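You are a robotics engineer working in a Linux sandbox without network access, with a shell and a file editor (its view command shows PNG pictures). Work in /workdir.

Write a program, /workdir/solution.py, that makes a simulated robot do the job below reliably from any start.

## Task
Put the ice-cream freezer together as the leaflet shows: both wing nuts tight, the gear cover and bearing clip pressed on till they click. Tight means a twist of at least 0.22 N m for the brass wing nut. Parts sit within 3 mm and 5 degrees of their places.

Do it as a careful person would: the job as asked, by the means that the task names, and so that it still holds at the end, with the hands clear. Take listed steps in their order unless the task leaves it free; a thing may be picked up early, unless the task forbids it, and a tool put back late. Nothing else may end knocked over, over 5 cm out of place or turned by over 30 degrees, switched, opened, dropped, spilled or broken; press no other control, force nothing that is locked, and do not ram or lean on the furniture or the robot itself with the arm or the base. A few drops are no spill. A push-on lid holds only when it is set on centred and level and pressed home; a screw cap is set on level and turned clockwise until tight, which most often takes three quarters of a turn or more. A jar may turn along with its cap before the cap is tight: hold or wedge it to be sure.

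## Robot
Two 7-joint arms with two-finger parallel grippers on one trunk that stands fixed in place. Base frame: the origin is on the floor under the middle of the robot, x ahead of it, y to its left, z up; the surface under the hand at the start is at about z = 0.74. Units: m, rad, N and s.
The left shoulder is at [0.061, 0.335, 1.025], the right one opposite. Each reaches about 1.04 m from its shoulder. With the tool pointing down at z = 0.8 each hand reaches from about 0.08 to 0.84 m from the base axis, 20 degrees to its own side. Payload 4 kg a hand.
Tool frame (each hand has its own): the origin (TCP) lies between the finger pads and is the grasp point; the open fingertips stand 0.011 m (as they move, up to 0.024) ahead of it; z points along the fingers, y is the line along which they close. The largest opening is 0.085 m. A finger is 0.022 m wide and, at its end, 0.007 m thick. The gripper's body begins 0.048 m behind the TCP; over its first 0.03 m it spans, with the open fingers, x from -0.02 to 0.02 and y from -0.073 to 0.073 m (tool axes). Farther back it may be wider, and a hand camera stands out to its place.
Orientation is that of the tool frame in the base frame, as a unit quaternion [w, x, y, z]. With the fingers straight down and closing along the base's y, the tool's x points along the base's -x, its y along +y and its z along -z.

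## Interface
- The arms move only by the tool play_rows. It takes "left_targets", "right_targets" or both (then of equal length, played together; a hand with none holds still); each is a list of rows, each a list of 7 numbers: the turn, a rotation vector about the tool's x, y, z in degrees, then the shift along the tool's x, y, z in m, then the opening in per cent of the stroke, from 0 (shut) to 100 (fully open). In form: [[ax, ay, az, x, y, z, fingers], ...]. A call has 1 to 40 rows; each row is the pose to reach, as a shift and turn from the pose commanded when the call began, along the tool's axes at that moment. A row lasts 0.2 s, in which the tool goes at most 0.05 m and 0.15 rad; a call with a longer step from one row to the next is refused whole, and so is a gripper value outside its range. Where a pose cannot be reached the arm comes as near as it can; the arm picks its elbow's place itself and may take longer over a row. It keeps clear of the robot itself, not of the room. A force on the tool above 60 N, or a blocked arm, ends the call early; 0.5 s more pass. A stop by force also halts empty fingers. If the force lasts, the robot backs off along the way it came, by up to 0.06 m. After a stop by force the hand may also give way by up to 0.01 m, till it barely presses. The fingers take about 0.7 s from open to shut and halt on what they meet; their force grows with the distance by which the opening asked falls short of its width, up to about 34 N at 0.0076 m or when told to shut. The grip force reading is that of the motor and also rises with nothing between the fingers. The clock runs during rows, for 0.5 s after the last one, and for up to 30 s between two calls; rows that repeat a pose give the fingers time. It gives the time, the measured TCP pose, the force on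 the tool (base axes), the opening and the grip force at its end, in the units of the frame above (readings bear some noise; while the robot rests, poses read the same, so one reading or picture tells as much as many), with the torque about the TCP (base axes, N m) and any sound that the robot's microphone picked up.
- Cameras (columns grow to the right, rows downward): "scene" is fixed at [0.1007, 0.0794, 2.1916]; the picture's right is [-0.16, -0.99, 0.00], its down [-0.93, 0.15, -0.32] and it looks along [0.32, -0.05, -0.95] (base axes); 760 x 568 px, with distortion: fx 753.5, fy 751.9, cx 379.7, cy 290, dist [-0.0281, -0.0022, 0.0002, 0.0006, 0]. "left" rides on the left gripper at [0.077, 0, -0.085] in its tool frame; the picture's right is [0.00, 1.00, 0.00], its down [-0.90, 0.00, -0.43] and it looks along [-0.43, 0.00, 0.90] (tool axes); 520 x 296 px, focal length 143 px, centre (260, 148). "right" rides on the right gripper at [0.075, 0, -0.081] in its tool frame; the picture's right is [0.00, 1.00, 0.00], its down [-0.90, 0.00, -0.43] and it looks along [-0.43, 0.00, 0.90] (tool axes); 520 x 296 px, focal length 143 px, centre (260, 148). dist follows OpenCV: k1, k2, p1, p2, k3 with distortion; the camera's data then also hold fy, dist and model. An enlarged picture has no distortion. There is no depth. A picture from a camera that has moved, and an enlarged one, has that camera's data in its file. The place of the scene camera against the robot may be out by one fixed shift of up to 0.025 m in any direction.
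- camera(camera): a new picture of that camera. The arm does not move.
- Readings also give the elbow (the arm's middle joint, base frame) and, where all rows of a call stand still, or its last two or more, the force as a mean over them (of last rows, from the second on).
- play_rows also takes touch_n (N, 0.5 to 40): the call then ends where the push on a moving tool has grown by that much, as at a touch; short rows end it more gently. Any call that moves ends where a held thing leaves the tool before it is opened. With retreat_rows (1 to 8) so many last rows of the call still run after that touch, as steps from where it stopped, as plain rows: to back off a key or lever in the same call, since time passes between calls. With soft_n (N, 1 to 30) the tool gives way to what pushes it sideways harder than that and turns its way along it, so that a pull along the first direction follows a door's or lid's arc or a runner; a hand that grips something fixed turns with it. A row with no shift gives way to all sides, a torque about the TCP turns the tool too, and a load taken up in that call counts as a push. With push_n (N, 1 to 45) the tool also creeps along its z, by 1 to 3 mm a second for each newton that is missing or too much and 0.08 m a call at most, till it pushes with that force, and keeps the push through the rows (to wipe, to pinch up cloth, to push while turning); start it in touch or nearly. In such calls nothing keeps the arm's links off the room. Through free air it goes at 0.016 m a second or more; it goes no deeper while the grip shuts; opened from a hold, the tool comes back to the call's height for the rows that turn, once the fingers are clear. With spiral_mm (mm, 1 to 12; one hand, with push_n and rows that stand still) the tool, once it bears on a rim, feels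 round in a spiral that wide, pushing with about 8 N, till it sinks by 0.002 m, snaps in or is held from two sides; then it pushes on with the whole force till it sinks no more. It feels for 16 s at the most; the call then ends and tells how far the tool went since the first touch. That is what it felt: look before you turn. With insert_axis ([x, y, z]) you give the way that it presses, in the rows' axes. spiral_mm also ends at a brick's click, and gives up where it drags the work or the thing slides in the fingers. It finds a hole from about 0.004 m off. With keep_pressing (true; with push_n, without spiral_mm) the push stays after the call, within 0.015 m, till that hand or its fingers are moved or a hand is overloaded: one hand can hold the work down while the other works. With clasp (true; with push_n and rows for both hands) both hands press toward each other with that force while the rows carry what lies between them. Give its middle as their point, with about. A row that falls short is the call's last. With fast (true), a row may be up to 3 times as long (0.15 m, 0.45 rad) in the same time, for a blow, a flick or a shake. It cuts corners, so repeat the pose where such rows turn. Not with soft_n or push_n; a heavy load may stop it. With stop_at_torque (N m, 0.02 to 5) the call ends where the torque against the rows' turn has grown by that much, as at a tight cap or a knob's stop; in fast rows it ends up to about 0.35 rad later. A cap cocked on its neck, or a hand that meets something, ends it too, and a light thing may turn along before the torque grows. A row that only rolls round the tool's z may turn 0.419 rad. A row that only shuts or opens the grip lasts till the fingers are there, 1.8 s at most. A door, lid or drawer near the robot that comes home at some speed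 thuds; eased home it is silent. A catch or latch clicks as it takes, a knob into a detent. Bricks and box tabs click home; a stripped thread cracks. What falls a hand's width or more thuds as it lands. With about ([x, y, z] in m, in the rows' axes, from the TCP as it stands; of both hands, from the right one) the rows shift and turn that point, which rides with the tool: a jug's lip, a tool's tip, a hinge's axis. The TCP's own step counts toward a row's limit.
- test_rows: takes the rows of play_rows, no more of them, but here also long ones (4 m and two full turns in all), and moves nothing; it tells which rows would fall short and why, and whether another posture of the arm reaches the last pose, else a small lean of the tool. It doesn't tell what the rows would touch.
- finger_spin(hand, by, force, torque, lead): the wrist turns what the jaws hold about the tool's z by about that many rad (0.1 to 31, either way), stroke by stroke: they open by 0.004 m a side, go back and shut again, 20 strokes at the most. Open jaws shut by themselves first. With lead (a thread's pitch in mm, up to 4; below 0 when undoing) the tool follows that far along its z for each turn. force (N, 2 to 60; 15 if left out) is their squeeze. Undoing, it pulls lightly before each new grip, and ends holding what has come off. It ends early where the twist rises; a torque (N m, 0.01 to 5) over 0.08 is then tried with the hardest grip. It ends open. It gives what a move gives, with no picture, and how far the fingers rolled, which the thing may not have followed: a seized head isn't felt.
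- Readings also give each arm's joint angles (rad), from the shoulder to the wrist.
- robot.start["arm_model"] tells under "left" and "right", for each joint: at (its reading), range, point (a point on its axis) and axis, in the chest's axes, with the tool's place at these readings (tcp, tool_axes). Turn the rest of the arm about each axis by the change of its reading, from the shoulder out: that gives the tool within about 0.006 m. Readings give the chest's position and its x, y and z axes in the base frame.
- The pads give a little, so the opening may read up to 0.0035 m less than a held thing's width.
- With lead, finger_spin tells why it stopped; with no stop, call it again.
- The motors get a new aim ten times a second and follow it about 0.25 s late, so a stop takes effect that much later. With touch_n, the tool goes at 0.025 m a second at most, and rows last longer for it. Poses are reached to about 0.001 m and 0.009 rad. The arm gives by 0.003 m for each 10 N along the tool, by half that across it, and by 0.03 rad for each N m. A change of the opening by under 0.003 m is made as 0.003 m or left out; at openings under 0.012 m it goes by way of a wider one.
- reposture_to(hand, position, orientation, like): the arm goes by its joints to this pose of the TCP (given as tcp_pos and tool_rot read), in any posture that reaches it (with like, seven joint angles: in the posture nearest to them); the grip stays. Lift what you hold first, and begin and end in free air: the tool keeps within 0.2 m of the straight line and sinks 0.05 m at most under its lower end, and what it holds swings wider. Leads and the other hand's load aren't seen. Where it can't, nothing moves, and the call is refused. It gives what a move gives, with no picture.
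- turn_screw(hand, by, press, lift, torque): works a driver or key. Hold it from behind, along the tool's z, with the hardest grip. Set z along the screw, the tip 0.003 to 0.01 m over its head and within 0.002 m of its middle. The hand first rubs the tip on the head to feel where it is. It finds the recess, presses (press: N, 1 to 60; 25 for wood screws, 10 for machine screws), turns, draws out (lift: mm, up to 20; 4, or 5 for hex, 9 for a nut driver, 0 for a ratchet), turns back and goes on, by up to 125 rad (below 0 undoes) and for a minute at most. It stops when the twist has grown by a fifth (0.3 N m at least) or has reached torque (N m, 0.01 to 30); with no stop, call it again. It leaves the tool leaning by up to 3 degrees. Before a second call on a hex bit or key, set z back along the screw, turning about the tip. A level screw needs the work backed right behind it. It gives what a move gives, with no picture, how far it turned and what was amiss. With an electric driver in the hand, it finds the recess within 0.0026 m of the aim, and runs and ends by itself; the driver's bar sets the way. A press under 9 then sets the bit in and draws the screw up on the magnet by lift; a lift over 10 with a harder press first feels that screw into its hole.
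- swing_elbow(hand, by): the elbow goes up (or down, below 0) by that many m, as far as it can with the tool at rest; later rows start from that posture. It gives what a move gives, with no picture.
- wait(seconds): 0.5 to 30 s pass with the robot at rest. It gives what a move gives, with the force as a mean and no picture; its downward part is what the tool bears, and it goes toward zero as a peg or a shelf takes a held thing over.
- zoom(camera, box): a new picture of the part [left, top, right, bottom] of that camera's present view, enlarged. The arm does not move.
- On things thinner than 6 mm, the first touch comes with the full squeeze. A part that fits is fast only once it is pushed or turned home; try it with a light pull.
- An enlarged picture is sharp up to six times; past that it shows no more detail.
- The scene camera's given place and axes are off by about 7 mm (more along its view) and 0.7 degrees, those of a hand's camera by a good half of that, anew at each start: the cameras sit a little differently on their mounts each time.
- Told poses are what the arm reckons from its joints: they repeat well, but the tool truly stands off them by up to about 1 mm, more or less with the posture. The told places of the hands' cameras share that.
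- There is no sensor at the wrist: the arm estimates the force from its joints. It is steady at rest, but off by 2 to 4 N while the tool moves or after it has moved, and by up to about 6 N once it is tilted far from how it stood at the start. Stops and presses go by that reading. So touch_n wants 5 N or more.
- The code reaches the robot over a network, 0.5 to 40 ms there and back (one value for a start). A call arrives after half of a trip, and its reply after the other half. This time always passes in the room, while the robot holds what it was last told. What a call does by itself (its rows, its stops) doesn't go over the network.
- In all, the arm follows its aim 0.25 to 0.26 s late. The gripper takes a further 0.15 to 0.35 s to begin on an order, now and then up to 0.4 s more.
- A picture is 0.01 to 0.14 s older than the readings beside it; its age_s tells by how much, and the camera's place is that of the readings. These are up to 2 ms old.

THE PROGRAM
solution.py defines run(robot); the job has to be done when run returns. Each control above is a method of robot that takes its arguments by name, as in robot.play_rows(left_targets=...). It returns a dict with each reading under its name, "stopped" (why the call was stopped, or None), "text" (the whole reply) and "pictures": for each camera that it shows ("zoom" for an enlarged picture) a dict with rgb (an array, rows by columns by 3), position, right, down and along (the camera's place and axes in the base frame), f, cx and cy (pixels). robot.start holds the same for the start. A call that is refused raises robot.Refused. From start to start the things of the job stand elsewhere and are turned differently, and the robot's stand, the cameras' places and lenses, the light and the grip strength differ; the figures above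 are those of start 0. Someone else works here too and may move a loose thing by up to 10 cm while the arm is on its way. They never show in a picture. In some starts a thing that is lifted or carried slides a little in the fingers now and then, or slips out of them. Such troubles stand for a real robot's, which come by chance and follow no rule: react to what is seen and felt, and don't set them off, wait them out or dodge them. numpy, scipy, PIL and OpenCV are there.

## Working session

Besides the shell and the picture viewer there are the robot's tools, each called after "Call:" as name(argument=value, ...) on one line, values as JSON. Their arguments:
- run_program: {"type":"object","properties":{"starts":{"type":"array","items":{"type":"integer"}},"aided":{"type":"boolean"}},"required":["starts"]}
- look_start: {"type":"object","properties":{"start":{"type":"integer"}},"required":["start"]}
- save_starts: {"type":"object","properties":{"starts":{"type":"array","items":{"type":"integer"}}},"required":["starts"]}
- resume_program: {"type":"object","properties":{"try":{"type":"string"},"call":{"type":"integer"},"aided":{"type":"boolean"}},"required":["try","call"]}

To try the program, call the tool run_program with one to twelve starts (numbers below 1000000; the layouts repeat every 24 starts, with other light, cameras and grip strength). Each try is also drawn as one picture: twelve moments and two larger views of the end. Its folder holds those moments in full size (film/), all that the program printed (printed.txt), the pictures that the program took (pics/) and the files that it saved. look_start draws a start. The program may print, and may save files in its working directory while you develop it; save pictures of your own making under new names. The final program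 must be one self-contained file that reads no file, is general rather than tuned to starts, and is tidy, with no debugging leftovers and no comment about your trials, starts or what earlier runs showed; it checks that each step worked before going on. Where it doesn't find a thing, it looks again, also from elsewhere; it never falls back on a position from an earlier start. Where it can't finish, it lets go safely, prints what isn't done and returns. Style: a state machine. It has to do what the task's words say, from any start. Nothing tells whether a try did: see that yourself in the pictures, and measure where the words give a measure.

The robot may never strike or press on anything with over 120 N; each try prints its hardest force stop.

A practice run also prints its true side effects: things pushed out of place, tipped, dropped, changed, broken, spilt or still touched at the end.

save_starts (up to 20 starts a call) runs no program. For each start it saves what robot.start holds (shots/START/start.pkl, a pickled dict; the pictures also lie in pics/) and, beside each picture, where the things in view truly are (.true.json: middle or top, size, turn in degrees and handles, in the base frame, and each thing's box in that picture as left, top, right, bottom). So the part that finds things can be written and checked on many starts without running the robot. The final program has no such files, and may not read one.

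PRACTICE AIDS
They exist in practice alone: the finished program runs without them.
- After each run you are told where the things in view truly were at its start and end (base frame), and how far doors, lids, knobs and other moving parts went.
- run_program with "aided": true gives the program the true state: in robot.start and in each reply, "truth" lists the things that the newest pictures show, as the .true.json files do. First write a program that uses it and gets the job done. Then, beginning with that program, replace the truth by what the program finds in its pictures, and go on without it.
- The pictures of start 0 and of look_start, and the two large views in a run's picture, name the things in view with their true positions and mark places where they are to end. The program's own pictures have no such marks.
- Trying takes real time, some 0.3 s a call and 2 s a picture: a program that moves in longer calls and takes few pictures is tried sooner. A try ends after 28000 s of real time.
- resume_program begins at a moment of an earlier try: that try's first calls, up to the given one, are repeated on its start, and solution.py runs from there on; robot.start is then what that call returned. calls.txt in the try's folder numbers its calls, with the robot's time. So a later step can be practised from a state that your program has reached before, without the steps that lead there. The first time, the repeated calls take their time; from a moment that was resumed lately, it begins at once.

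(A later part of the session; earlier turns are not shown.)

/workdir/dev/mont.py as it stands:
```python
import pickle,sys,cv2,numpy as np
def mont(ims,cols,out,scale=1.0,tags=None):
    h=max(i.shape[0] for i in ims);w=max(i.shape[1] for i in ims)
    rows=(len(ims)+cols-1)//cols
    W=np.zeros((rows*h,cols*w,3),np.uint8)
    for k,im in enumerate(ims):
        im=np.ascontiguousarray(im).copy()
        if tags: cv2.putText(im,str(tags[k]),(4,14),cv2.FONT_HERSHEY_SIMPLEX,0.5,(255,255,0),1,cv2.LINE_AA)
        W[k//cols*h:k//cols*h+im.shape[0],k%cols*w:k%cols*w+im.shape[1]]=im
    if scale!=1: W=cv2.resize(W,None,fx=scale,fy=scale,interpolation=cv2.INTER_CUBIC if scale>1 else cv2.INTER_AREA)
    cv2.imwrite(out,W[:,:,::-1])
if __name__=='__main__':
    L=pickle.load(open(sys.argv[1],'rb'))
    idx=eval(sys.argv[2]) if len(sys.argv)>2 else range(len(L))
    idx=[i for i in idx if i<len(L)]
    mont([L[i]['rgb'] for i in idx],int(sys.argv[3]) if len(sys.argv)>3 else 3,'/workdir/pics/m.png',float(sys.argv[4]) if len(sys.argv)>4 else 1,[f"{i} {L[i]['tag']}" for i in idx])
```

```bash
cd /workdir && cat dev/lg.py dev/sv.py dev/ed.py; python3 dev/lg.py 014_start52 60 80; echo ----; python3 dev/lg.py 014_start64 200 216
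```

```text
"""lg.py RUN first_call last_call [filter regex] [width] : compact log; repeated touches are left out"""
import sys,re,glob
r,a,b=sys.argv[1],int(sys.argv[2]),int(sys.argv[3]); pat=sys.argv[4] if len(sys.argv)>4 else '.'
last=None
for l in open(glob.glob(f'/workdir/runs/{r}/log.txt')[0]):
    m=re.match(r'\[\s*(\d+)\s+([\d.]+)\]\s*(.*)',l)
    if not m: continue
    if not a<=int(m[1])<=b or not re.search(pat,m[3]): continue
    t=m[3]
    t=re.sub(r''',? ?\{?['"]stopped in row.*''','',t)
    t=re.sub(r'stopped in row (\d+) \(\w+ hand\): ','',t).replace('the force on the tool changed by as much as was asked','TOUCH')
    t=re.sub(r'; the commanded pose[^{]*','',t); t=re.sub(r"\{'touch_n': [\d.]+\} ",'t ',t); t=re.sub(r",? ?'insert_axis': \[.*?\]",'',t)
    t=re.sub(r'(?<![\d.])-?0\.0(?!\d)','0',t).replace("'",'').replace(' 0 0)',')').replace('the left tool went since the first touch','went').replace('the right tool went since the first touch','went')
    t=re.sub(r' e\((\S+ \S+ [^ )]+)[^)]*\)',r' e(\1)',t)
    z=re.search(r't \(\S+ \S+ (\S+)',t); z=float(z[1].rstrip(')')) if z and 'TOUCH' in t else None
    if z is not None and last is not None and abs(z-last)<0.5: continue
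    last=z
    print(m[1],t[:int(sys.argv[5]) if len(sys.argv)>5 else 220])
"""sv.py RUN [view ids] cols scale | RUN f[fit ids] : show views, or fits with model overlay"""
import sys,pickle,numpy as np,cv2
sys.path.insert(0,'/workdir/dev')
from sol import *
from mont import mont
KINDS={k.name:k for k in globals().values() if isinstance(k,Kind)}
def load(r): return pickle.load(open(f'/workdir/runs/{r}/dev.pkl','rb'))
class A:
    def __init__(s,m,w): s.mount=m; s.width=w
def mkview(d,mounts=None):
    return View(d,A((mounts or {}).get(d['side'],d['mount']),d['width']),d['tool'])
def mkthing(name,T,rest=None,done=False):
    t=Thing(KINDS[name],T); t.rest=t.rest if rest is None else rest; t.done=done; return t
def bright(im): return (255*(im/255.)**0.7).astype(np.uint8)
def overlay(v,things,others=(),im=None,col=(255,0,255)):
    im=bright(v.rgb) if im is None else im
    for t in things:
        P,T=t.shape.edges(apply(inv(t.pose),v.camera[:3,3])); W=apply(t.pose,P); ok=v.shows(W,[o for o in others if o is not t])
        for p in v.project(W[ok]): cv2.circle(im,tuple(np.round(p*16).astype(int)),9,col,-1,cv2.LINE_AA,4)
    return im
if __name__=='__main__':
    ims=[];tags=[];a=sys.argv[1:]; cols=3; sc=1.0
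    while a:
        if a[0][0]=='-': cols,sc=int(a[0][1:].split('x')[0]),float(a[0].split('x')[1]); a=a[1:]; continue
        D=load(a[0]); q=a[1]; a=a[2:]
        if q[0]=='f':
            for i in eval(q[1:]):
                F=D['fits'][i]
                for k in F['views']:
                    ims.append(overlay(mkview(D['views'][k],F['mounts']),[mkthing(F['kind'],F['after'],F['rest'])],[mkthing(*o) for o in F['others']])); tags.append(f'f{i} v{k}')
        else:
            for k in eval(q): ims.append(bright(D['views'][k]['rgb'])); tags.append(f"v{k} {D['views'][k]['state']}")
    mont(ims,cols,'/workdir/pics/m.png',sc,tags)
def sub(f,a,b):
    f='/workdir/'+f; s=open(f).read(); assert s.count(a)==1,(f,s.count(a),a); open(f,'w').write(s.replace(a,b))
def between(f,a,b,new):
    f='/workdir/'+f; s=open(f).read(); i=s.index(a); j=s.index(b,i+1) if b else len(s); open(f,'w').write(s[:i]+new+s[j:])
J='src/g_job.py'; P='src/b_parts.py'; V='src/c_vision.py'; A='src/d_arm.py'; S='src/e_search.py'; L='src/f_plan.py'; G='src/a_geometry.py'
60 FIT#22 tub [26] share 0.80 d(0 0 0 0) (595.7 63.1 740.0 -91.5) TRUE (596 62 740) yaw -91 tilt 0
60 == insert cream cylinder
61 l 10r  (570.2 29.3 907.1 -31.5 -19.9 0) e(0.8 0.9 0) F(2 -1 -4) Tz0.07 w4.8 J36,9,1377  
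62 FIT#23 cream cylinder [27] share 0.69 d(0 0.1 0 0.1 0.1 0) (596.6 64.1 782.0 -1.3) TRUE (597 64 782) yaw 50 tilt 0
62 FIT#24 cream cylinder [27] share 0.73 d(0.9 0.8 -0.3 0.4 -0.3 0) (597.5 64.9 781.7 -1.3 -0.4 0.4) TRUE (597 64 782) yaw 50 tilt 0
62 held cream cylinder (0 0 0 0) true (0 -0 -0) tilt 0 cpu 0.4
63 l 2r  (569.5 28.2 901.6 -31.5 -19.9 0) e(0.1 -0.2 0.5) F(0 -1 -6) Tz0.14 w4.8 J35,9,1376  
64 l 1r t (569.5 28.0 897.7 -31.5 -19.9 0) e(0.1 -0.4 -0.4) F(0 -1 -5) Tz0.12 w4.8 J34,9,1374  
65 l 2r t (568.6 28.8 892.6 -31.5 -19.9 0) e(-0.8 0.4 -0.5) F(3 -1 -2) Tz0.03 w4.8 J34,9,1373  
66 l 6r t (569.9 28.0 885.7 -32.1 -19.6 0.2) e(0.5 -0.4 0.6) F(1 -1 -4) Tz0.21 w4.8 J33,10,1370  
67 l 2r t (568.8 28.0 881.6 -31.6 -19.6 -0.1) e(-0.6 -0.4 0.5) F(3 -1 -3) Tz0.06 w4.8 J32,9,1369  
68 l 6r t (569.1 28.2 877.0 -31.6 -19.7 0.1) e(-0.3 -0.2 3.9) F(-0 1 -2) Tz0.03 w4.8 J31,9,1367 TOUCH
69 l 3r t (569.4 28.1 877.0 -31.5 -19.7 0.1) e(0 -0.3 3.9) F(-2 2 3) Tz0.02 w4.8 J31,10,1367  
69 SUNK cream cylinder True -0.1 off (0 -0.3)
69 == release cream cylinder
70 l 2r  (569.7 28.5 877.2 -31.4 -20.2 -0.3) e(0.3 0.7 -3.7) F(0 0 -2) Tz0.14 w20.9 J31,10,1368  
71 l 4r  (570.1 28.8 917.0 -31.4 -20.2 -0.3) e(0.4 0.3 -0.1) F(4 -1 -3) Tz-0.02 w20.9 J37,9,1381  
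71 == check cream cylinder
72 l 4r  (569.6 28.2 959.9 -31.4 -20.2 -0.3) e(-0.5 -0.6 -0.1) F(2 1 -3) Tz-0.04 w60.1 J43,8,1392  
74 l 4r  (557.8 84.2 970.3 -31.4 -20.2 -0.3) e(0 -0.4 0.3) F(4 -0 -2) Tz0.03 w60.1 J42,14,1409  
75 FIT#25 cream cylinder [28, 29] share 0.80 d(-2.3 7.6 -0.2 3.6 1.5 0) (593.6 70.8 751.8 -1.4 1.5 3.6) TRUE (596 63 752) yaw 50 tilt 0
75 !! Trouble: the cream cylinder is not in its place
75 == recover cream cylinder
76 l 2r  (557.8 84.3 970.2 -31.4 -20.2 -0.3) e(0 0.1 -0.1) F(4 -0 -2) Tz0.03 w60.1 J42,14,1409  
76 == survey cream cylinder
77 l 14r  (482.8 388.7 1101.4 0 0.3 0.3) e(-0.1 -0.3 1.4) F(2 0 -1) Tz0.06 w84.8 J87,15,1428  
79 l 12r  (776.3 388.9 1100.5 0 -20.0 -0.2) e(0.2 -0.1 0.5) F(2 -0 -1) Tz0.02 w84.8 J86,10,1308  
----
200 l 5r t (521.5 -14.6 978.9 -2.4 0.3 -0.2) e(0 0.1 0.9) F(-0 -1 -1) Tz0.19 w14.3 J81,-21,1340  
201 l 16r t (521.3 -14.8 902.1 -2.8 0.4 -0.4) e(-0.2 -0.1 -0.9) F(1 -1 -0) Tz-0.01 w14.3 J70,-19,1321  
202 l 2r t (521.6 -14.8 898.3 -2.8 0.4 -0.4) e(0.1 -0.1 0.3) F(0 -1 0) Tz0.17 w14.3 J70,-19,1320  
203 l 6r t (521.5 -14.2 889.8 -2.3 0.2 0.2) e(0 0.5 -0.2) F(-1 -1 -1) Tz0.08 w14.3 J69,-19,1317  
204 l 1r t (521.2 -15.1 886.3 -2.3 0.2 0.2) e(-0.3 -0.4 0.3) F(-0 -0 -1) Tz0.06 w14.3 J68,-19,1315  
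205 l 3r t (521.6 -14.3 880.9 -2.8 0.5 -0.2) e(0.1 0.4 -0.1) F(-0 -1 -1) Tz0.14 w14.3 J67,-18,1315  
206 l 6r t (521.8 -14.9 877.7 -2.8 0.5 -0.2) e(0.3 -0.2 4.7) F(-0 -0 -1) Tz0.12 w14.3 J67,-18,1313 TOUCH
207 SUNK scraper True 0.7 off (0.2 -0.3)
207 == release scraper
208 l 2r  (522.1 -14.1 877.7 -2.3 0.3 -0.2) e(0.4 0.9 0) F(0 -1 -1) Tz0.01 w23.1 J67,-19,1314  
209 l 4r  (521.7 -14.0 908.2 -2.3 0.3 -0.4) e(-0.4 0.1 0.5) F(-0 0 -1) Tz-0.10 w23.1 J71,-20,1324  
209 == check scraper
210 l 4r  (521.5 -14.2 959.2 -2.3 0.3 -0.4) e(-0.2 -0.2 -0.8) F(-0 -1 -2) Tz0.02 w60.5 J78,-21,1336  
212 l 4r  (440.9 -13.3 970.3 -2.3 0.3 -0.4) e(0.1 0.2 0.3) F(0 -1 -1) Tz0.08 w60.5 J72,-25,1377  
213 FIT#68 scraper [70, 71] share 0.80 d(0 -0.6 -6.0 -1.1 -2.6 -0.2) (522.5 -14.2 859.7 177.6 -2.6 -1.1) TRUE (523 -14 866) yaw 178 tilt 3
213 !! Trouble: the scraper is not in its place
213 == recover scraper
214 l 2r  (441.2 -13.4 970.1 -2.3 0.3 -0.2) e(0.3 -0.1 -0.2) F(-0 -1 -1) Tz0.07 w60.5 J73,-25,1376  
214 == survey scraper
215 l 21r  (396.0 508.2 1100.8 -0.3 -0.1 0) e(1.1 -0.4 0.8) F(-1 -1 -1) Tz0.02 w85.1 J85,40,1436  
```

```bash
cd /workdir && python3 dev/sv.py 014_start52 "f[25]" 014_start64 "f[68]" -2x1.2
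```

```text
(no output)
```

View /workdir/pics/m.png

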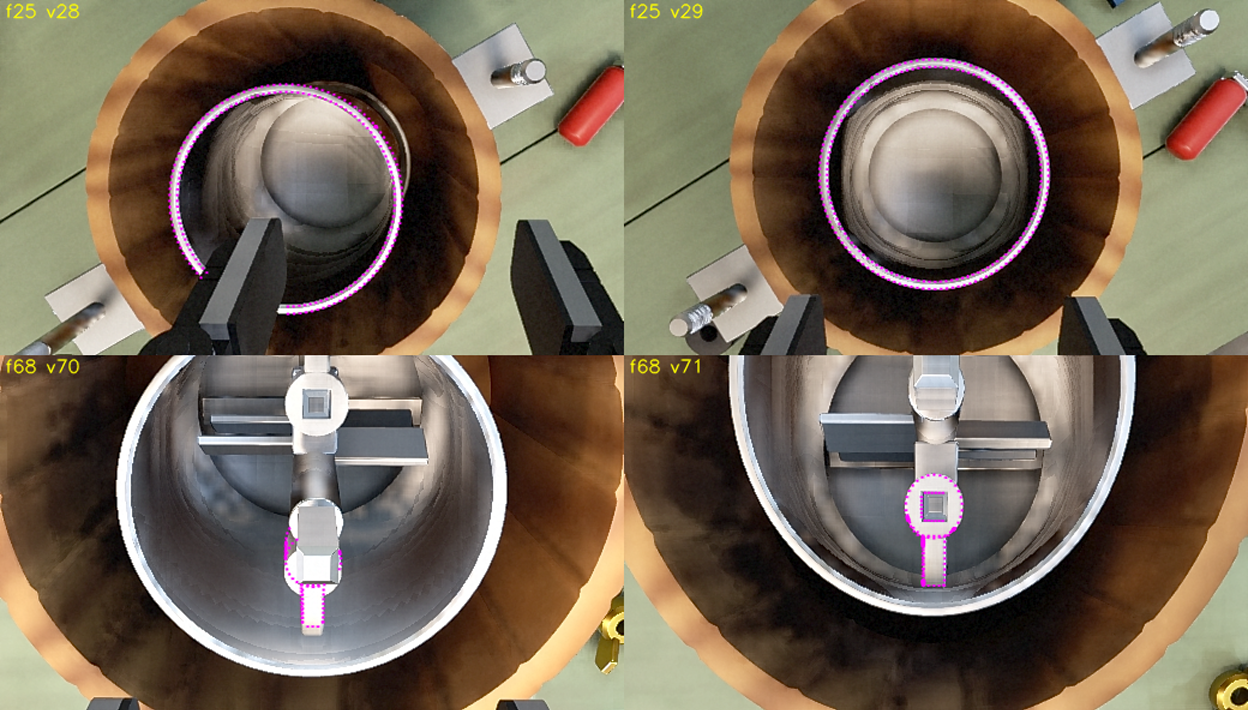

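```bash
cd /workdir && ls runs | tr '\n' ' '; echo; for r in runs/01[0-4]_*; do echo "== $r"; grep -h -E '!!|SLIDE' $r/log.txt | cut -c1-170 | awk '{k=$0; sub(/^\[[^]]*\]/,"",k); if (k!=p) print; p=k}' | head -14; done
```

```text
003_start0 004_start0 005_start0 005_start1 005_start10 006_start0 007_start10 007_start3 007_start4 008_start10 008_start3 008_start4 009_start24 009_start26 009_start31 009_start32 009_start33 009_start38 009_start39 009_start40 009_start41 009_start44 009_start46 009_start47 010_start10 011_start10 012_start48 012_start49 012_start51 012_start52 012_start57 012_start64 013_start48 013_start49 013_start51 013_start57 014_start48 014_start49 014_start51 014_start52 014_start57 014_start64 
== runs/010_start10
== runs/011_start10
== runs/012_start48
[  1    3.8] !! Trouble: the left arm could not reach its goal
[ 43  118.4] !! Trouble: row 1 steps farther than a row can; nothing moved
[ 44  119.5] !! Trouble: the left arm could not reach its goal
[ 81  218.8] !! Trouble: row 1 steps farther than a row can; nothing moved
[ 82  220.4] !! Trouble: the left arm could not reach its goal
[119  323.3] !! Trouble: row 1 steps farther than a row can; nothing moved
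[120  324.7] !! Trouble: the left arm could not reach its goal
[123  327.7] !! Not done: cream cylinder, dasher, scraper, scraper, lid, spacer, spacer, gear frame, wing nut, wing nut, crown gear, crank, gear cover, bearing clip
[123  327.7] !! left 14 t 327.7
== runs/012_start49
[  1    3.8] !! Trouble: the left arm could not reach its goal
[ 32   52.6] !! Trouble: the tub was not found
[ 69  152.9] !! Trouble: row 1 steps farther than a row can; nothing moved
[ 70  154.1] !! Trouble: the left arm could not reach its goal
[107  254.5] !! Trouble: row 1 steps farther than a row can; nothing moved
[108  255.7] !! Trouble: the left arm could not reach its goal
[145  356.1] !! Trouble: row 1 steps farther than a row can; nothing moved
[148  359.1] !! Not done: cream cylinder, dasher, scraper, scraper, lid, spacer, spacer, gear frame, wing nut, wing nut, crown gear, crank, gear cover, bearing clip
[148  359.1] !! left 14 t 359.1
== runs/012_start51
[  1    4.0] !! Trouble: the left arm could not reach its goal
[ 43  115.8] !! Trouble: row 1 steps farther than a row can; nothing moved
[ 44  117.0] !! Trouble: the left arm could not reach its goal
[ 81  217.1] !! Trouble: row 1 steps farther than a row can; nothing moved
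[ 82  218.2] !! Trouble: the left arm could not reach its goal
[119  319.4] !! Trouble: row 1 steps farther than a row can; nothing moved
[120  320.6] !! Trouble: the left arm could not reach its goal
[123  323.5] !! Not done: cream cylinder, dasher, scraper, scraper, lid, spacer, spacer, gear frame, wing nut, wing nut, crown gear, crank, gear cover, bearing clip
[123  323.5] !! left 14 t 323.5
== runs/012_start52
[  1    4.3] !! Trouble: the left arm could not reach its goal
[ 43  117.6] !! Trouble: row 1 steps farther than a row can; nothing moved
[ 44  118.7] !! Trouble: the left arm could not reach its goal
[ 81  218.1] !! Trouble: row 1 steps farther than a row can; nothing moved
[ 82  219.0] !! Trouble: the left arm could not reach its goal
[119  321.9] !! Trouble: row 1 steps farther than a row can; nothing moved
[120  322.9] !! Trouble: the left arm could not reach its goal
[123  325.6] !! Not done: cream cylinder, dasher, scraper, scraper, lid, spacer, spacer, gear frame, wing nut, wing nut, crown gear, crank, gear cover, bearing clip
[123  325.6] !! left 14 t 325.6
== runs/012_start57
[  1    4.0] !! Trouble: the left arm could not reach its goal
[ 27   47.7] !! Trouble: the right arm could not reach its goal
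[143  268.9] !! Not done: cream cylinder, dasher, scraper, scraper, lid, spacer, spacer, gear frame, wing nut, wing nut, crown gear, crank, gear cover, bearing clip
[143  268.9] !! left 14 t 268.9
== runs/012_start64
[  1    4.2] !! Trouble: the left arm could not reach its goal
[ 43  116.2] !! Trouble: row 1 steps farther than a row can; nothing moved
[ 44  117.1] !! Trouble: the left arm could not reach its goal
[ 81  217.7] !! Trouble: row 1 steps farther than a row can; nothing moved
[ 82  218.6] !! Trouble: the left arm could not reach its goal
[119  319.5] !! Trouble: row 1 steps farther than a row can; nothing moved
[120  320.6] !! Trouble: the left arm could not reach its goal
[123  323.3] !! Not done: cream cylinder, dasher, scraper, scraper, lid, spacer, spacer, gear frame, wing nut, wing nut, crown gear, crank, gear cover, bearing clip
[123  323.3] !! left 14 t 323.3
== runs/013_start48
[ 54  149.3] !! Trouble: the left arm could not reach its goal
[123  268.4]   SLIDE dasher (0.6 0.1 -0.8 0.2 -0.2 0.1)
[169  335.5] !! Trouble: the scraper was not found
[211  419.9]   SLIDE scraper (-0.4 -0.4 0.5 1.2 -0.0 4.0)
[222  469.9] !! Trouble: the left arm could not reach its goal
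[232  510.5]   SLIDE scraper (5.0 -0.6 -4.2 3.5 -10.2 -3.4)
[233  511.9] !! Trouble: the left arm could not reach its goal
[237  526.2]   SLIDE scraper (1.3 -0.1 -6.3 6.3 -4.7 -6.9)
[288  619.5]   SLIDE scraper (0.7 -0.2 -2.2 -1.7 3.8 0.0)
[301  649.4]   SLIDE scraper (-0.3 -0.7 -0.3 -3.4 -1.7 -2.0)
[309  665.8] !! Trouble: the scraper does not go in
[313  679.0]   SLIDE scraper (-9.3 0.3 1.5 0.7 23.2 -1.0)
[321  705.4] !! Trouble: the left arm could not reach its goal
[324  712.4] !! Not done: scraper, lid, spacer, spacer, gear frame, wing nut, wing nut, crown gear, crank, gear cover, bearing clip
== runs/013_start49
[ 31   50.8] !! Trouble: the tub was not found
[ 84  178.5]   SLIDE cream cylinder (0.5 -0.3 -1.0 0.3 -0.1 -0.1)
[111  211.9]   SLIDE dasher (-0.7 0.2 1.2 -0.0 -0.0 -0.1)
[126  234.6] !! Trouble: the scraper is not where it was
[168  312.0]   SLIDE scraper (1.8 -0.1 -1.8 -0.1 -1.6 0.3)
[181  349.6] !! Trouble: the left arm could not reach its goal
[198  409.5] !! Not done: scraper, scraper, lid, spacer, spacer, gear frame, wing nut, wing nut, crown gear, crank, gear cover, bearing clip
[198  409.5] !! left 12 t 409.5
== runs/013_start51
[ 58  141.8]   SLIDE cream cylinder (-0.1 -0.1 0.3 -0.6 1.3 0.1)
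[ 80  166.6] !! Trouble: the left arm was stopped: stopped in row 4 (left hand): the held thing left the tool; the commanded pose is now the measured one
[122  250.5]   SLIDE dasher (0.7 -0.0 -0.9 0.2 -0.1 0.4)
[149  287.0]   SLIDE scraper (1.0 -0.1 -0.8 -0.1 -1.4 0.4)
[168  321.9] !! Trouble: the scraper is not where it was
[317  606.9] !! Trouble: the tub was not found again
[360  698.8]   SLIDE scraper (-0.0 -0.1 0.1 0.0 -1.4 0.6)
[374  736.9]   SLIDE scraper (-9.5 0.0 3.5 0.8 25.5 -0.3)
[381  758.0] !! Trouble: the scraper does not go in
[384  769.9]   SLIDE scraper (-13.6 -0.1 6.3 -0.0 42.5 0.1)
[396  791.6] !! Not done: scraper, lid, spacer, spacer, gear frame, wing nut, wing nut, crown gear, crank, gear cover, bearing clip
[396  791.6] !! left 11 t 791.6
== runs/013_start57
[ 26   45.7] !! Trouble: the right arm could not reach its goal
[124  248.1] !! Trouble: the scraper is not where it was
[151  282.4] !! Trouble: the scraper was not found
[193  375.3]   SLIDE scraper (-0.9 -0.6 -1.8 -1.1 10.7 1.5)
[201  401.4] !! Trouble: the left arm could not reach its goal
[215  447.7] !! Not done: scraper, scraper, lid, spacer, spacer, gear frame, wing nut, wing nut, crown gear, crank, gear cover, bearing clip
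[215  447.7] !! left 12 t 447.7
== runs/014_start48
[ 62  157.8] !! Trouble: the cream cylinder is not where it was
[667 1108.5]   SLIDE crank (-1.9 0.8 -3.3 0.4 -3.8 0.8) true (-54 57 -198) tilt 89 cpu 0.7
[686 1134.8] !! Trouble: the fingers met something on their way down to the gear cover
[733 1196.5]   SLIDE gear cover (-0.7 -0.7 -3.3 -2.5 3.9 0.0) true (1 0 0) tilt 0 cpu 0.9
[758 1239.9] !! Trouble: the gear cover does not click home
[937 1495.2] !! Trouble: the left arm could not reach its goal
[941 1504.9]   SLIDE gear cover (1.7 -1.2 -3.0 -2.4 -3.0 -0.0) true (0 -1 -5) tilt 7 cpu 0.8
[991 1581.8] !! Trouble: the fingers did not close on the gear cover
[1033 1642.0] !! Not done: gear cover, bearing clip
[1033 1642.0] !! left 2 t 1642.0
== runs/014_start49
[600  938.4] !! Trouble: the wing nut is not on its stud
[766 1159.2] !! Trouble: the right arm could not reach its goal
[972 1512.5] !! Trouble: the fingers met something on their way down to the crown gear
[976 1521.7] !! Not done: crown gear, crank, gear cover, bearing clip
[976 1521.7] !! left 4 t 1521.7
== runs/014_start51
[ 89  174.1]   SLIDE dasher (0.9 -0.1 -2.6 -0.1 0.2 1.9) true (0 -1 -4) tilt 0 cpu 1.1
[149  251.3]   SLIDE scraper (0.0 0.5 -2.8 0.2 3.3 -0.1) true (0 -1 -3) tilt 3 cpu 0.4
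[177  288.2] !! Trouble: the left arm was stopped: stopped in row 9 (left hand): the held thing left the tool; the commanded pose is now the measured one
[219  366.2] !! Trouble: the left arm was stopped: stopped in row 12 (left hand): the held thing left the tool; the commanded pose is now the measured one
[679 1068.4] !! Trouble: the fingers met something on their way down to the crown gear
[907 1454.8] !! Not done: crown gear, crank, gear cover, bearing clip
[907 1454.8] !! left 4 t 1454.8
== runs/014_start52
[ 75  156.9] !! Trouble: the cream cylinder is not in its place
[120  240.3]   SLIDE cream cylinder (-1.6 -1.8 -1.3 -1.2 0.4 -0.1) true (-1 -0 -2) tilt 2 cpu 0.6
[172  311.8] !! Trouble: the left arm was stopped: stopped in row 25 (left hand): the held thing left the tool; the commanded pose is now the measured one
[233  416.1] !! Trouble: the scraper was not found
[421  774.0] !! Not done: scraper, lid, spacer, spacer, gear frame, wing nut, wing nut, crown gear, crank, gear cover, bearing clip
[421  774.0] !! left 11 t 774.0
== runs/014_start57
[104  203.2] !! Trouble: the scraper was not found
[269  456.5] !! Trouble: the tub is not where it was
[271  460.7]   SLIDE spacer (0.5 0.1 -0.5 0.4 -1.3 -0.0) true (0 1 0) tilt 1 cpu 0.3
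[725 1164.0]   SLIDE gear cover (0.3 0.1 -2.9 0.7 -0.9 -0.1) true (0 1 -0) tilt 0 cpu 0.9
[748 1203.1] !! Trouble: the gear cover does not click home
[928 1444.2]   SLIDE gear cover (-0.6 -0.8 -3.2 -1.1 1.0 -0.0) true (-0 -0 -0) tilt 0 cpu 0.9
[949 1482.3] !! Trouble: the gear cover does not click home
[1156 1776.5] !! Not done: gear cover, bearing clip
[1156 1776.5] !! left 2 t 1776.5
== runs/014_start64
[ 91  192.8] !! Trouble: the dasher is not where it was
[213  378.6] !! Trouble: the scraper is not in its place
[243  413.4] !! Trouble: the scraper was not found
[401  731.8] !! Not done: scraper, lid, spacer, spacer, gear frame, wing nut, wing nut, crown gear, crank, gear cover, bearing clip
[401  731.8] !! left 11 t 731.8
```

```bash
cd /workdir && python3 dev/lg.py 013_start51 72 122 'PLAN|==|!!|left the|FIT.*dasher|heard' 200 | head -40; echo; python3 dev/lg.py 014_start51 168 224 'PLAN|==|!!|left the|FIT.*lid|heard|l [0-9]+r  .*w2[5-9]' 200; echo;  python3 dev/lg.py 014_start52 160 175 . 200
```

```text
72 FIT#24 dasher [28] share 0.78 d(0 0.4 0 0) (566.6 322.2 740.0 33.2) TRUE (567 321 740) yaw 33 tilt 0
74 FIT#25 dasher [29] share 0.78 d(0 0 0 0) (566.5 322.2 740.0 33.3) TRUE (567 321 740) yaw 33 tilt 0
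74 == grasp dasher
78 FIT#26 dasher [30] share 0.75 d(-0.1 0.3 0 0 0 -0.2) (566.3 322.4 740.0 33.1) TRUE (567 321 740) yaw 33 tilt 0
78 FIT#27 dasher [30] share 0.75 d(0.1 -0.4 0.5 -0.1) (566.6 322.2 740.5 33.0 0 -0.1) TRUE (567 321 740) yaw 33 tilt 0
78 == lift dasher
79 == aim dasher
80 l 18r  (566.3 322.3 998.4 -41.6 -0.6 0.6) e(28.3 229.4 -72.6) F(-2 -1 2) Tz0.00 w0 J73,44,1395 the held thing left the tool
80 !! Trouble: the left arm was stopped: the held thing left the tool
80 == recover dasher
82 == survey dasher
107 FIT#33 dasher [31, 36] share 0.74 d(0 0 0 0) (568.6 321.3 740.0 35.0) TRUE (569 321 740) yaw 35 tilt 0
107 == choose dasher
107 PLAN left  dasher cost 0 (568.6 321.3 875.9 -40.0) -> (622.6 99.9 891.9 9.7) cpu 0
107 == approach dasher
110 FIT#44 dasher [43] share 0.77 d(-0.2 1.0 0 0) (567.9 322.1 740.0 35.0) TRUE (569 321 740) yaw 35 tilt 0
112 FIT#45 dasher [44] share 0.76 d(-0.2 0.1 0 0) (567.7 322.0 740.0 35.0) TRUE (569 321 740) yaw 35 tilt 0
112 == grasp dasher
116 FIT#46 dasher [45] share 0.75 d(0.2 -0.1 0 0 0 -0.3) (568.0 322.1 740.0 34.8) TRUE (569 321 740) yaw 35 tilt 0
116 FIT#47 dasher [45] share 0.76 d(-0.1 -0.5 0.5 -0.1 0.1 0.1) (568.1 321.7 740.5 34.9 0.1 -0.1) TRUE (569 321 740) yaw 35 tilt 0
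116 == lift dasher
117 == aim dasher
120 == insert dasher
122 FIT#50 dasher [48] share 0.73 d(0.5 -0.7 1.4 0.1 0 -0.3) (622.3 101.4 898.1 84.6 -0.2 0) TRUE (622 101 897) yaw 85 tilt 0

169 FIT#50 lid [54] share 0.78 d(-0.3 -0.1 0 0) (505.5 477.6 740.0 6.1) TRUE (506 477 740) yaw -98 tilt 0
171 FIT#51 lid [55] share 0.78 d(-0.1 0.3 0 0) (505.4 477.9 740.0 6.1) TRUE (506 477 740) yaw -98 tilt 0
171 == grasp lid
174 l 2r  (506.0 478.4 775.4 21.3 -0.1 0.1) e(0 0.1 0.2) F(-0 -2 2) Tz0.27 w27.6 J38,12,1334  
175 FIT#52 lid [56] share 0.75 d(0 0.3 0 0) (505.4 478.2 740.0 6.1) TRUE (506 478 740) yaw -98 tilt 0
175 == lift lid
176 l 6r  (506.3 477.8 800.0 21.3 -0.2 0.2) e(0.3 -0.6 -0.4) F(-2 -0 0) Tz0.00 w27.6 J41,11,1347  
176 == aim lid
177 l 21r  (508.1 462.9 970.4 19.7 -0.2 0.2) e(-33.3 335.6 0) F(-2 -1 -0) Tz0.24 w0 J67,6,1403 the held thing left the tool{heard: thud
177 !! Trouble: the left arm was stopped: the held thing left the tool
177 == recover lid
179 == survey lid
208 FIT#56 lid [57, 63] share 0.71 d(0 0 0 0) (503.5 478.7 740.0 0) TRUE (503 478 740) yaw -108 tilt 0
208 == choose lid
208 PLAN left  lid cost 0 (503.5 478.7 775.0 15.0) -> (623.5 100.2 906.0 -20.2) cpu 0
208 == approach lid
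211 FIT#65 lid [71] share 0.79 d(-1.0 -0.2 0 0) (502.5 478.6 740.0 0) TRUE (503 478 740) yaw -108 tilt 0
213 FIT#66 lid [72] share 0.76 d(0.3 0.1 0 0) (502.8 478.7 740.0 0) TRUE (503 478 740) yaw -108 tilt 0
213 == grasp lid
216 l 2r  (502.8 478.7 775.6 15.2 0 -0.1) e(0 0 0) F(-3 -2 1) Tz0.23 w27.3 J40,28,1327  
217 FIT#67 lid [73] share 0.74 d(-0.4 -0.1 0 0) (502.5 478.6 740.0 0) TRUE (503 478 740) yaw -109 tilt 0
217 == lift lid
218 l 6r  (502.8 479.7 800.4 15.2 0 -0.1) e(0 1.0 -0.2) F(-2 -1 -1) Tz0.01 w27.3 J44,27,1340  
218 == aim lid
219 l 21r  (512.4 387.4 970.8 5.8 -0.2 0.2) e(-29.4 260.5 0.2) F(0 -0 -2) Tz0.08 w0 J67,14,1404 the held thing left the tool{heard: thud
219 !! Trouble: the left arm was stopped: the held thing left the tool
219 == recover lid
221 == survey lid

161 l 4r  (518.4 64.3 970.7 -1.7 -0.1 -0.5) e(0.1 -0.2 0.7) F(-0 -0 -3) Tz0.02 w59.6 J73,-16,1371  
162 FIT#57 dasher [58, 59] share 0.76 d(-0.2 -1.2 0.2 -0.1 0 5.0) (596.5 63.7 756.2 93.7 0 -0.1) TRUE (596 63 756) yaw 94 tilt 0
162 == choose scraper
162 PLAN left  scraper cost 0.1 (683.8 463.3 861.2 67.3 4.0 -0.1) -> (597.9 41.7 876.6 -86.3) cpu 0.1
162 == approach scraper
163 l 20r  (683.5 463.9 892.1 67.3 3.9 0.1) e(-0.3 0.6 0.9) F(3 -3 -0) Tz0.01 w22.8 J85,-38,1246  
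164 FIT#58 scraper [60] share 0.82 d(-1.2 -0.2 0 0 0 1.4) (682.9 460.5 850.5 68.7 4.0 0) TRUE (683 460 850) yaw 69 tilt 4
165 l 2r  (683.3 461.3 885.3 68.9 4.2 -0.2) e(-0.3 -0.8 0) F(-2 1 -1) Tz0.06 w22.8 J84,-39,1246  
166 FIT#59 scraper [61] share 0.81 d(-0.3 0.1 0 0 0 0.1) (682.7 460.2 850.5 68.8 4.0 0) TRUE (683 460 850) yaw 69 tilt 4
166 == grasp scraper
167 l 4r t (684.2 462.5 869.3 68.8 3.8 0.1) e(0.8 0.6 0) F(1 -1 1) Tz0.00 w22.8 J82,-39,1240  
168 l 3r t (683.4 462.1 860.3 68.8 3.8 0.1) e(0 0.2 -1.0) F(2 -2 -2) Tz-0.05 w22.8 J81,-38,1238  
169 l 2r  (683.2 462.5 861.4 68.8 3.9 -0.1) e(-0.2 0.4 1.1) F(2 -1 0) Tz0.00 w14.4 J81,-38,1239  
170 FIT#60 scraper [62] share 0.82 d(0.3 0.3 0 0 0 0.3) (682.5 460.6 850.5 69.1 4.0 0) TRUE (683 460 850) yaw 69 tilt 3
170 == lift scraper
171 l 6r  (682.6 461.0 886.2 68.8 0 -0.2) e(-0.3 -0.8 -0.3) F(1 -1 -0) Tz0.00 w14.4 J79,-39,1257  
171 == aim scraper
172 l 40r  (632.7 285.1 1037.8 -16.1 -0.1 -0.1) e(41.9 144.6 0.2) F(1 1 -2) Tz-0.05 w0 J90,23,1348 the held thing left the tool{heard: thud
172 !! Trouble: the left arm was stopped: the held thing left the tool
172 == recover scraper
173 l 2r  (632.3 285.0 1037.9 -16.0 -0.1 -0.1) e(-0.4 -0.1 0.1) F(1 1 -2) Tz-0.03 w22.8 J90,22,1349  
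174 l 3r  (632.5 285.4 1071.6 -16.0 -0.1 -0.1) e(0.2 0.4 -0.2) F(1 -1 -3) Tz-0.01 w22.8 J96,21,1349  
174 == survey scraper
175 l 13r  (393.6 509.6 1099.7 -0.1 0.2 0) e(0.7 0.6 -0.3) F(2 -0 -1) Tz-0.07 w85.3 J85,36,1439  
```

```bash
cd /workdir && python3 dev/lg.py 014_start57 232 270 . 210
```

```text
232 FIT#71 spacer [77] share 0.84 d(-0.1 0.3 0 0) (731.2 150.8 740.0 0) TRUE (732 151 740) yaw 23 tilt 0
232 == grasp spacer
233 l 5r t (731.5 150.8 776.9 -15.1 -0.2 0.3) e(0.3 0 -0.3) F(-1 -1 1) Tz-0.28 w47.2 J74,7,1171  
234 l 3r t (731.3 150.1 769.6 -14.6 0.2 -0.1) e(0.1 -0.7 0.4) F(-2 -1 3) Tz-0.25 w47.2 J74,7,1167  
235 l 2r  (731.4 150.6 769.4 -14.6 0 -0.3) e(0.1 0.5 -0.2) F(-2 -0 2) Tz-0.29 w30.8 J74,7,1167  
236 FIT#72 spacer [78] share 0.72 d(-0.3 -0.2 0 0) (730.9 150.6 740.0 0) TRUE (732 151 740) yaw 23 tilt 0
236 == lift spacer
237 l 6r  (731.3 151.0 794.7 -14.6 0 -0.3) e(-0.1 0.4 0.3) F(-2 0 2) Tz-0.26 w30.8 J77,7,1179  
237 == aim spacer
238 l 15r  (569.0 53.6 963.6 -21.9 -0.2 0) e(-1.5 -0.7 -0.8) F(-0 -2 1) Tz-0.15 w30.8 J77,2,1342  
239 FIT#73 tub [79] share 0.69 d(1.1 -1.0 0 0) (627.1 -70.6 740.0 -97.1) TRUE (629 -69 740) yaw -97 tilt 0
240 FIT#74 tub [80] share 0.80 d(-0.1 0.1 0 0) (627.2 -70.5 740.0 -97.1) TRUE (629 -69 740) yaw -97 tilt 0
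240 == insert spacer
241 l 5r  (640.6 28.4 961.7 -21.9 0 -0.4) e(0.6 0.6 -0.7) F(-1 -2 1) Tz-0.16 w30.8 J90,1,1270  
242 FIT#75 spacer [81] share 0.80 d(0 0 0 0 -0.1 0) (640.1 28.4 932.3 -7.3) TRUE (642 29 933) yaw 16 tilt 0
242 FIT#76 spacer [81] share 0.81 d(0.3 -0.1 0.2 -0.3 -0.5 0) (640.3 28.3 932.5 -7.3 -0.4 -0.3) TRUE (642 29 933) yaw 16 tilt 0
242 held spacer (0 0 0 0) true (2 1 1) tilt 0 cpu 0.3
243 l 2r  (640.0 27.5 956.9 -21.4 -0.1 -0.5) e(0 -0.3 0.5) F(-1 0 2) Tz-0.12 w30.8 J89,0,1271  
244 l 1r t (639.9 27.7 953.4 -21.9 0 -0.5) e(-0.1 -0.1 0) F(-0 -2 3) Tz-0.13 w30.8 J89,1,1271  
245 l 3r t (640.4 27.3 947.9 -21.9 0 -0.5) e(0.4 -0.5 -0.5) F(-2 -1 1) Tz-0.01 w30.8 J88,1,1270  
246 l 6r t (640.2 28.5 941.0 -21.4 0 -0.4) e(0.2 0.7 0.6) F(-1 -2 2) Tz-0.14 w30.8 J87,1,1269  
247 l 1r t (640.1 28.2 936.7 -21.7 -0.1 0) e(0.1 0.4 0.3) F(-1 -1 4) Tz-0.25 w30.8 J86,1,1269  
248 l 3r t (640.1 28.1 931.5 -21.7) e(0.1 0.3 0.1) F(-2 1 2) Tz-0.08 w30.8 J85,1,1268  
249 l 6r t (639.8 28.5 927.0 -21.6 -0.1 -0.5) e(-0.2 0.7 3.6) F(-4 1 4) Tz-0.16 w30.8 J84,1,1269 TOUCH
250 l 3r t (640.0 28.5 926.7 -21.6 -0.2 -0.2) e(0 0.7 3.3) F(-6 4 8) Tz-0.17 w30.8 J84,1,1268  
251 l 3r {push_n: 10, spiral_mm: 4} (648.9 32.2 893.7 -21.4 -0.4 -0.3) e(8.9 3.7 -33.0) F(-2 7 10) Tz-0.24 w30.1 J80,1,1257  {went: [0.0086, 0.0036, -0.0003]}
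252 l 7r t (647.5 30.0 893.7 -21.6 -0.4 -0.4) e(7.5 2.2 -3.1) F(-1 -3 1) Tz-0.10 w30.1 J80,1,1258 TOUCH
252 SUNK spacer True -0.7 off (7.5 2.2)
252 == release spacer
253 l 2r  (647.6 30.2 893.6 -21.4 -0.4 -0.4) e(0.1 0.2 -0.1) F(0 -3 0) Tz-0.10 w46.8 J80,1,1258  
254 l 4r  (648.3 30.4 930.5 -21.4 -0.4 -0.4) e(0.7 0.2 0.1) F(-2 -1 2) Tz-0.13 w46.8 J85,1,1264  
254 == check spacer
255 l 4r  (647.8 30.9 960.0 -21.4 -0.4 -0.4) e(-0.5 0.5 0) F(-0 -3 2) Tz-0.18 w59.6 J90,-0,1267  
257 l 4r  (569.9 52.5 969.9 -21.4 -0.4 -0.4) e(0.2 -0.3 -0.1) F(0 -2 1) Tz-0.05 w59.6 J78,1,1344  
258 FIT#77 spacer [82, 83] share 0.27 d(-2.4 0.2 -1.6 0.7 -1.6 -3.7) (637.1 28.3 863.4 -10.8 -1.6 0.8) TRUE (648 31 865) yaw 21 tilt 0
258 == choose spacer
258 PLAN left  spacer cost 3.1 (482.6 -78.3 771.6 0 -30.0 0) -> (605.7 -161.9 896.6 -37.1 -30.0 0) cpu 1.3
258 == approach spacer
259 l 15r  (482.3 -77.9 805.4 0 -29.9 0.1) e(-0.3 0.4 -0.6) F(-2 -2 2) Tz-0.23 w46.8 J21,-55,1298  
260 FIT#78 spacer [84] share 0.75 d(-0.7 0.4 0 0) (493.5 -78.0 740.0 0) TRUE (494 -78 740) yaw 85 tilt 0
261 l 2r  (482.1 -78.0 800.7 0 -29.9 0.1) e(0.2 0 0.7) F(-2 -2 0) Tz-0.10 w46.8 J21,-56,1296  
262 FIT#79 spacer [85] share 0.70 d(-0.2 -0.1 0 0) (493.3 -78.1 740.0 0) TRUE (494 -78 740) yaw 85 tilt 0
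262 == grasp spacer
263 l 5r t (482.2 -78.6 779.3 0.3 -30.2 -0.3) e(0.5 -0.5 -0.3) F(-2 -2 1) Tz0.12 w46.8 J17,-56,1282  
264 l 3r t (481.6 -77.6 771.2 -0.2 -30.0 -0.1) e(-0.1 0.5 -0.4) F(-1 -2 2) Tz0.04 w46.8 J17,-56,1277  
265 l 2r  (481.5 -77.7 771.2 -0.2 -30.0 -0.1) e(-0.1 -0.1 0) F(-1 -2 2) Tz0.05 w30.1 J17,-56,1277  
266 FIT#80 spacer [86] share 0.61 d(0.7 0.3 0 0 0 -5.5) (494.0 -77.8 740.0 -5.5) TRUE (495 -77 740) yaw 87 tilt 0
266 == lift spacer
267 l 6r  (481.6 -78.0 796.8 -0.2 -30.0 -0.1) e(0.1 -0.3 0.6) F(-2 -2 0) Tz-0.19 w30.1 J20,-55,1294  
267 == aim spacer
268 l 15r  (590.7 -155.8 966.5 -31.8 -30.0 0) e(0.2 0 0.3) F(-3 -1 1) Tz-0.05 w30.1 J40,-10,1343  
269 FIT#81 tub [87] share 0.32 d(-3.8 -3.0 0 0 0 -6.6) (624.7 -66.4 740.0 -103.7) TRUE (612 -62 740) yaw -111 tilt 0
269 !! Trouble: the tub is not where it was
269 == recover spacer
269 == put_back spacer
270 l 14r  (481.2 -77.6 805.9 -0.3 -29.9 0) e(-0.3 0.1 -0.3) F(-2 -2 2) Tz-0.17 w30.1 J21,-55,1300  
```

```bash
cd /workdir && for s in 48 49 51 57; do echo "== $s"; python3 dev/lg.py 014_start$s 0 2000 'spiral|SUNK' 260 | sed -e 's/e([^)]*)//' -e 's/Tz.* J[0-9,-]*//' -e 's/{push_n: 10, spiral_mm: 4}/SP/' | grep -B0 -A1 SP | grep -v '^--' | cut -c1-200; done
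```

```text
== 48
208 l 3r SP (643.9 11.9 878.3 -98.0 -10.6 0.7)  F(-0 1 -0)  it sank and bears again, or is held from two sides{went: [-0.0015, 0.0011, -0.016]
209 SUNK scraper True 0.5 off (0.4 -0.1)
299 l 3r SP (682.8 120.4 894.2 -19.2 -1.9 0.4)  F(1 0 1)  it sank and bears again, or is held from two sides{went: [-0.0004, 0.0002, -0.033]
300 SUNK spacer True -0.2 off (0.4 0.2)
333 r 3r SP (644.7 21.1 930.5 28.6 -11.8 -1.5)  F(1 2 -3)  it sank and bears again, or is held from two sides{went: [-0.002, -0.0041, -0.0045]
334 SUNK gear frame True 0 off (-1.6 -3.3)
== 49
285 r 3r SP (599.6 28.6 927.9 136.2 0.2 0.8)  F(-4 5 3)   {went: [-0.001, -0.0005, -0.0052]}
286 SUNK gear frame True -1.1 off (-0.8 -0.7)
313 l 3r SP (598.9 128.0 932.7 -14.5 -0.5 -0.2)  F(-3 -1 -1)  it sank and bears again, or is held from two sides{went: [-0.001, -0.0002, -0.0071]
314 SUNK wing nut True -1.5 off (-0.9 0)
== 51
399 r 3r SP (613.3 1.6 934.4 25.7 -0.8 0.5)  F(-1 -2 -0)  it sank and bears again, or is held from two sides{went: [-0.001, -0.0008, -0.0075]
400 SUNK wing nut True 0 off (-1.2 -1.0)
544 r 3r SP (630.8 184.6 938.8 36.6 -35.2 0.1)  F(-3 -1 8)   {went: [0.0088, -0.005, -0.0019]}
544 SUNK wing nut True 2.3 off (9.1 -5.0)
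== 57
251 l 3r SP (648.9 32.2 893.7 -21.4 -0.4 -0.3)  F(-2 7 10)   {went: [0.0086, 0.0036, -0.0003]}
252 SUNK spacer True -0.7 off (7.5 2.2)
366 r 3r SP (612.8 -62.7 928.5 10.6 1.7 -1.4)  F(-1 1 -2)  it sank and bears again, or is held from two sides{went: [-0.0001, -0.0004, -0.0053]
367 SUNK gear frame True 0.3 off (0.2 -0.8)
394 r 3r SP (578.6 -155.5 933.6 25.0 -0.7 -0.1)  F(-1)  it sank and bears again, or is held from two sides{went: [-0.0034, -0.0002, -0.0086]
395 SUNK wing nut True -0.8 off (-2.2 0.4)
```

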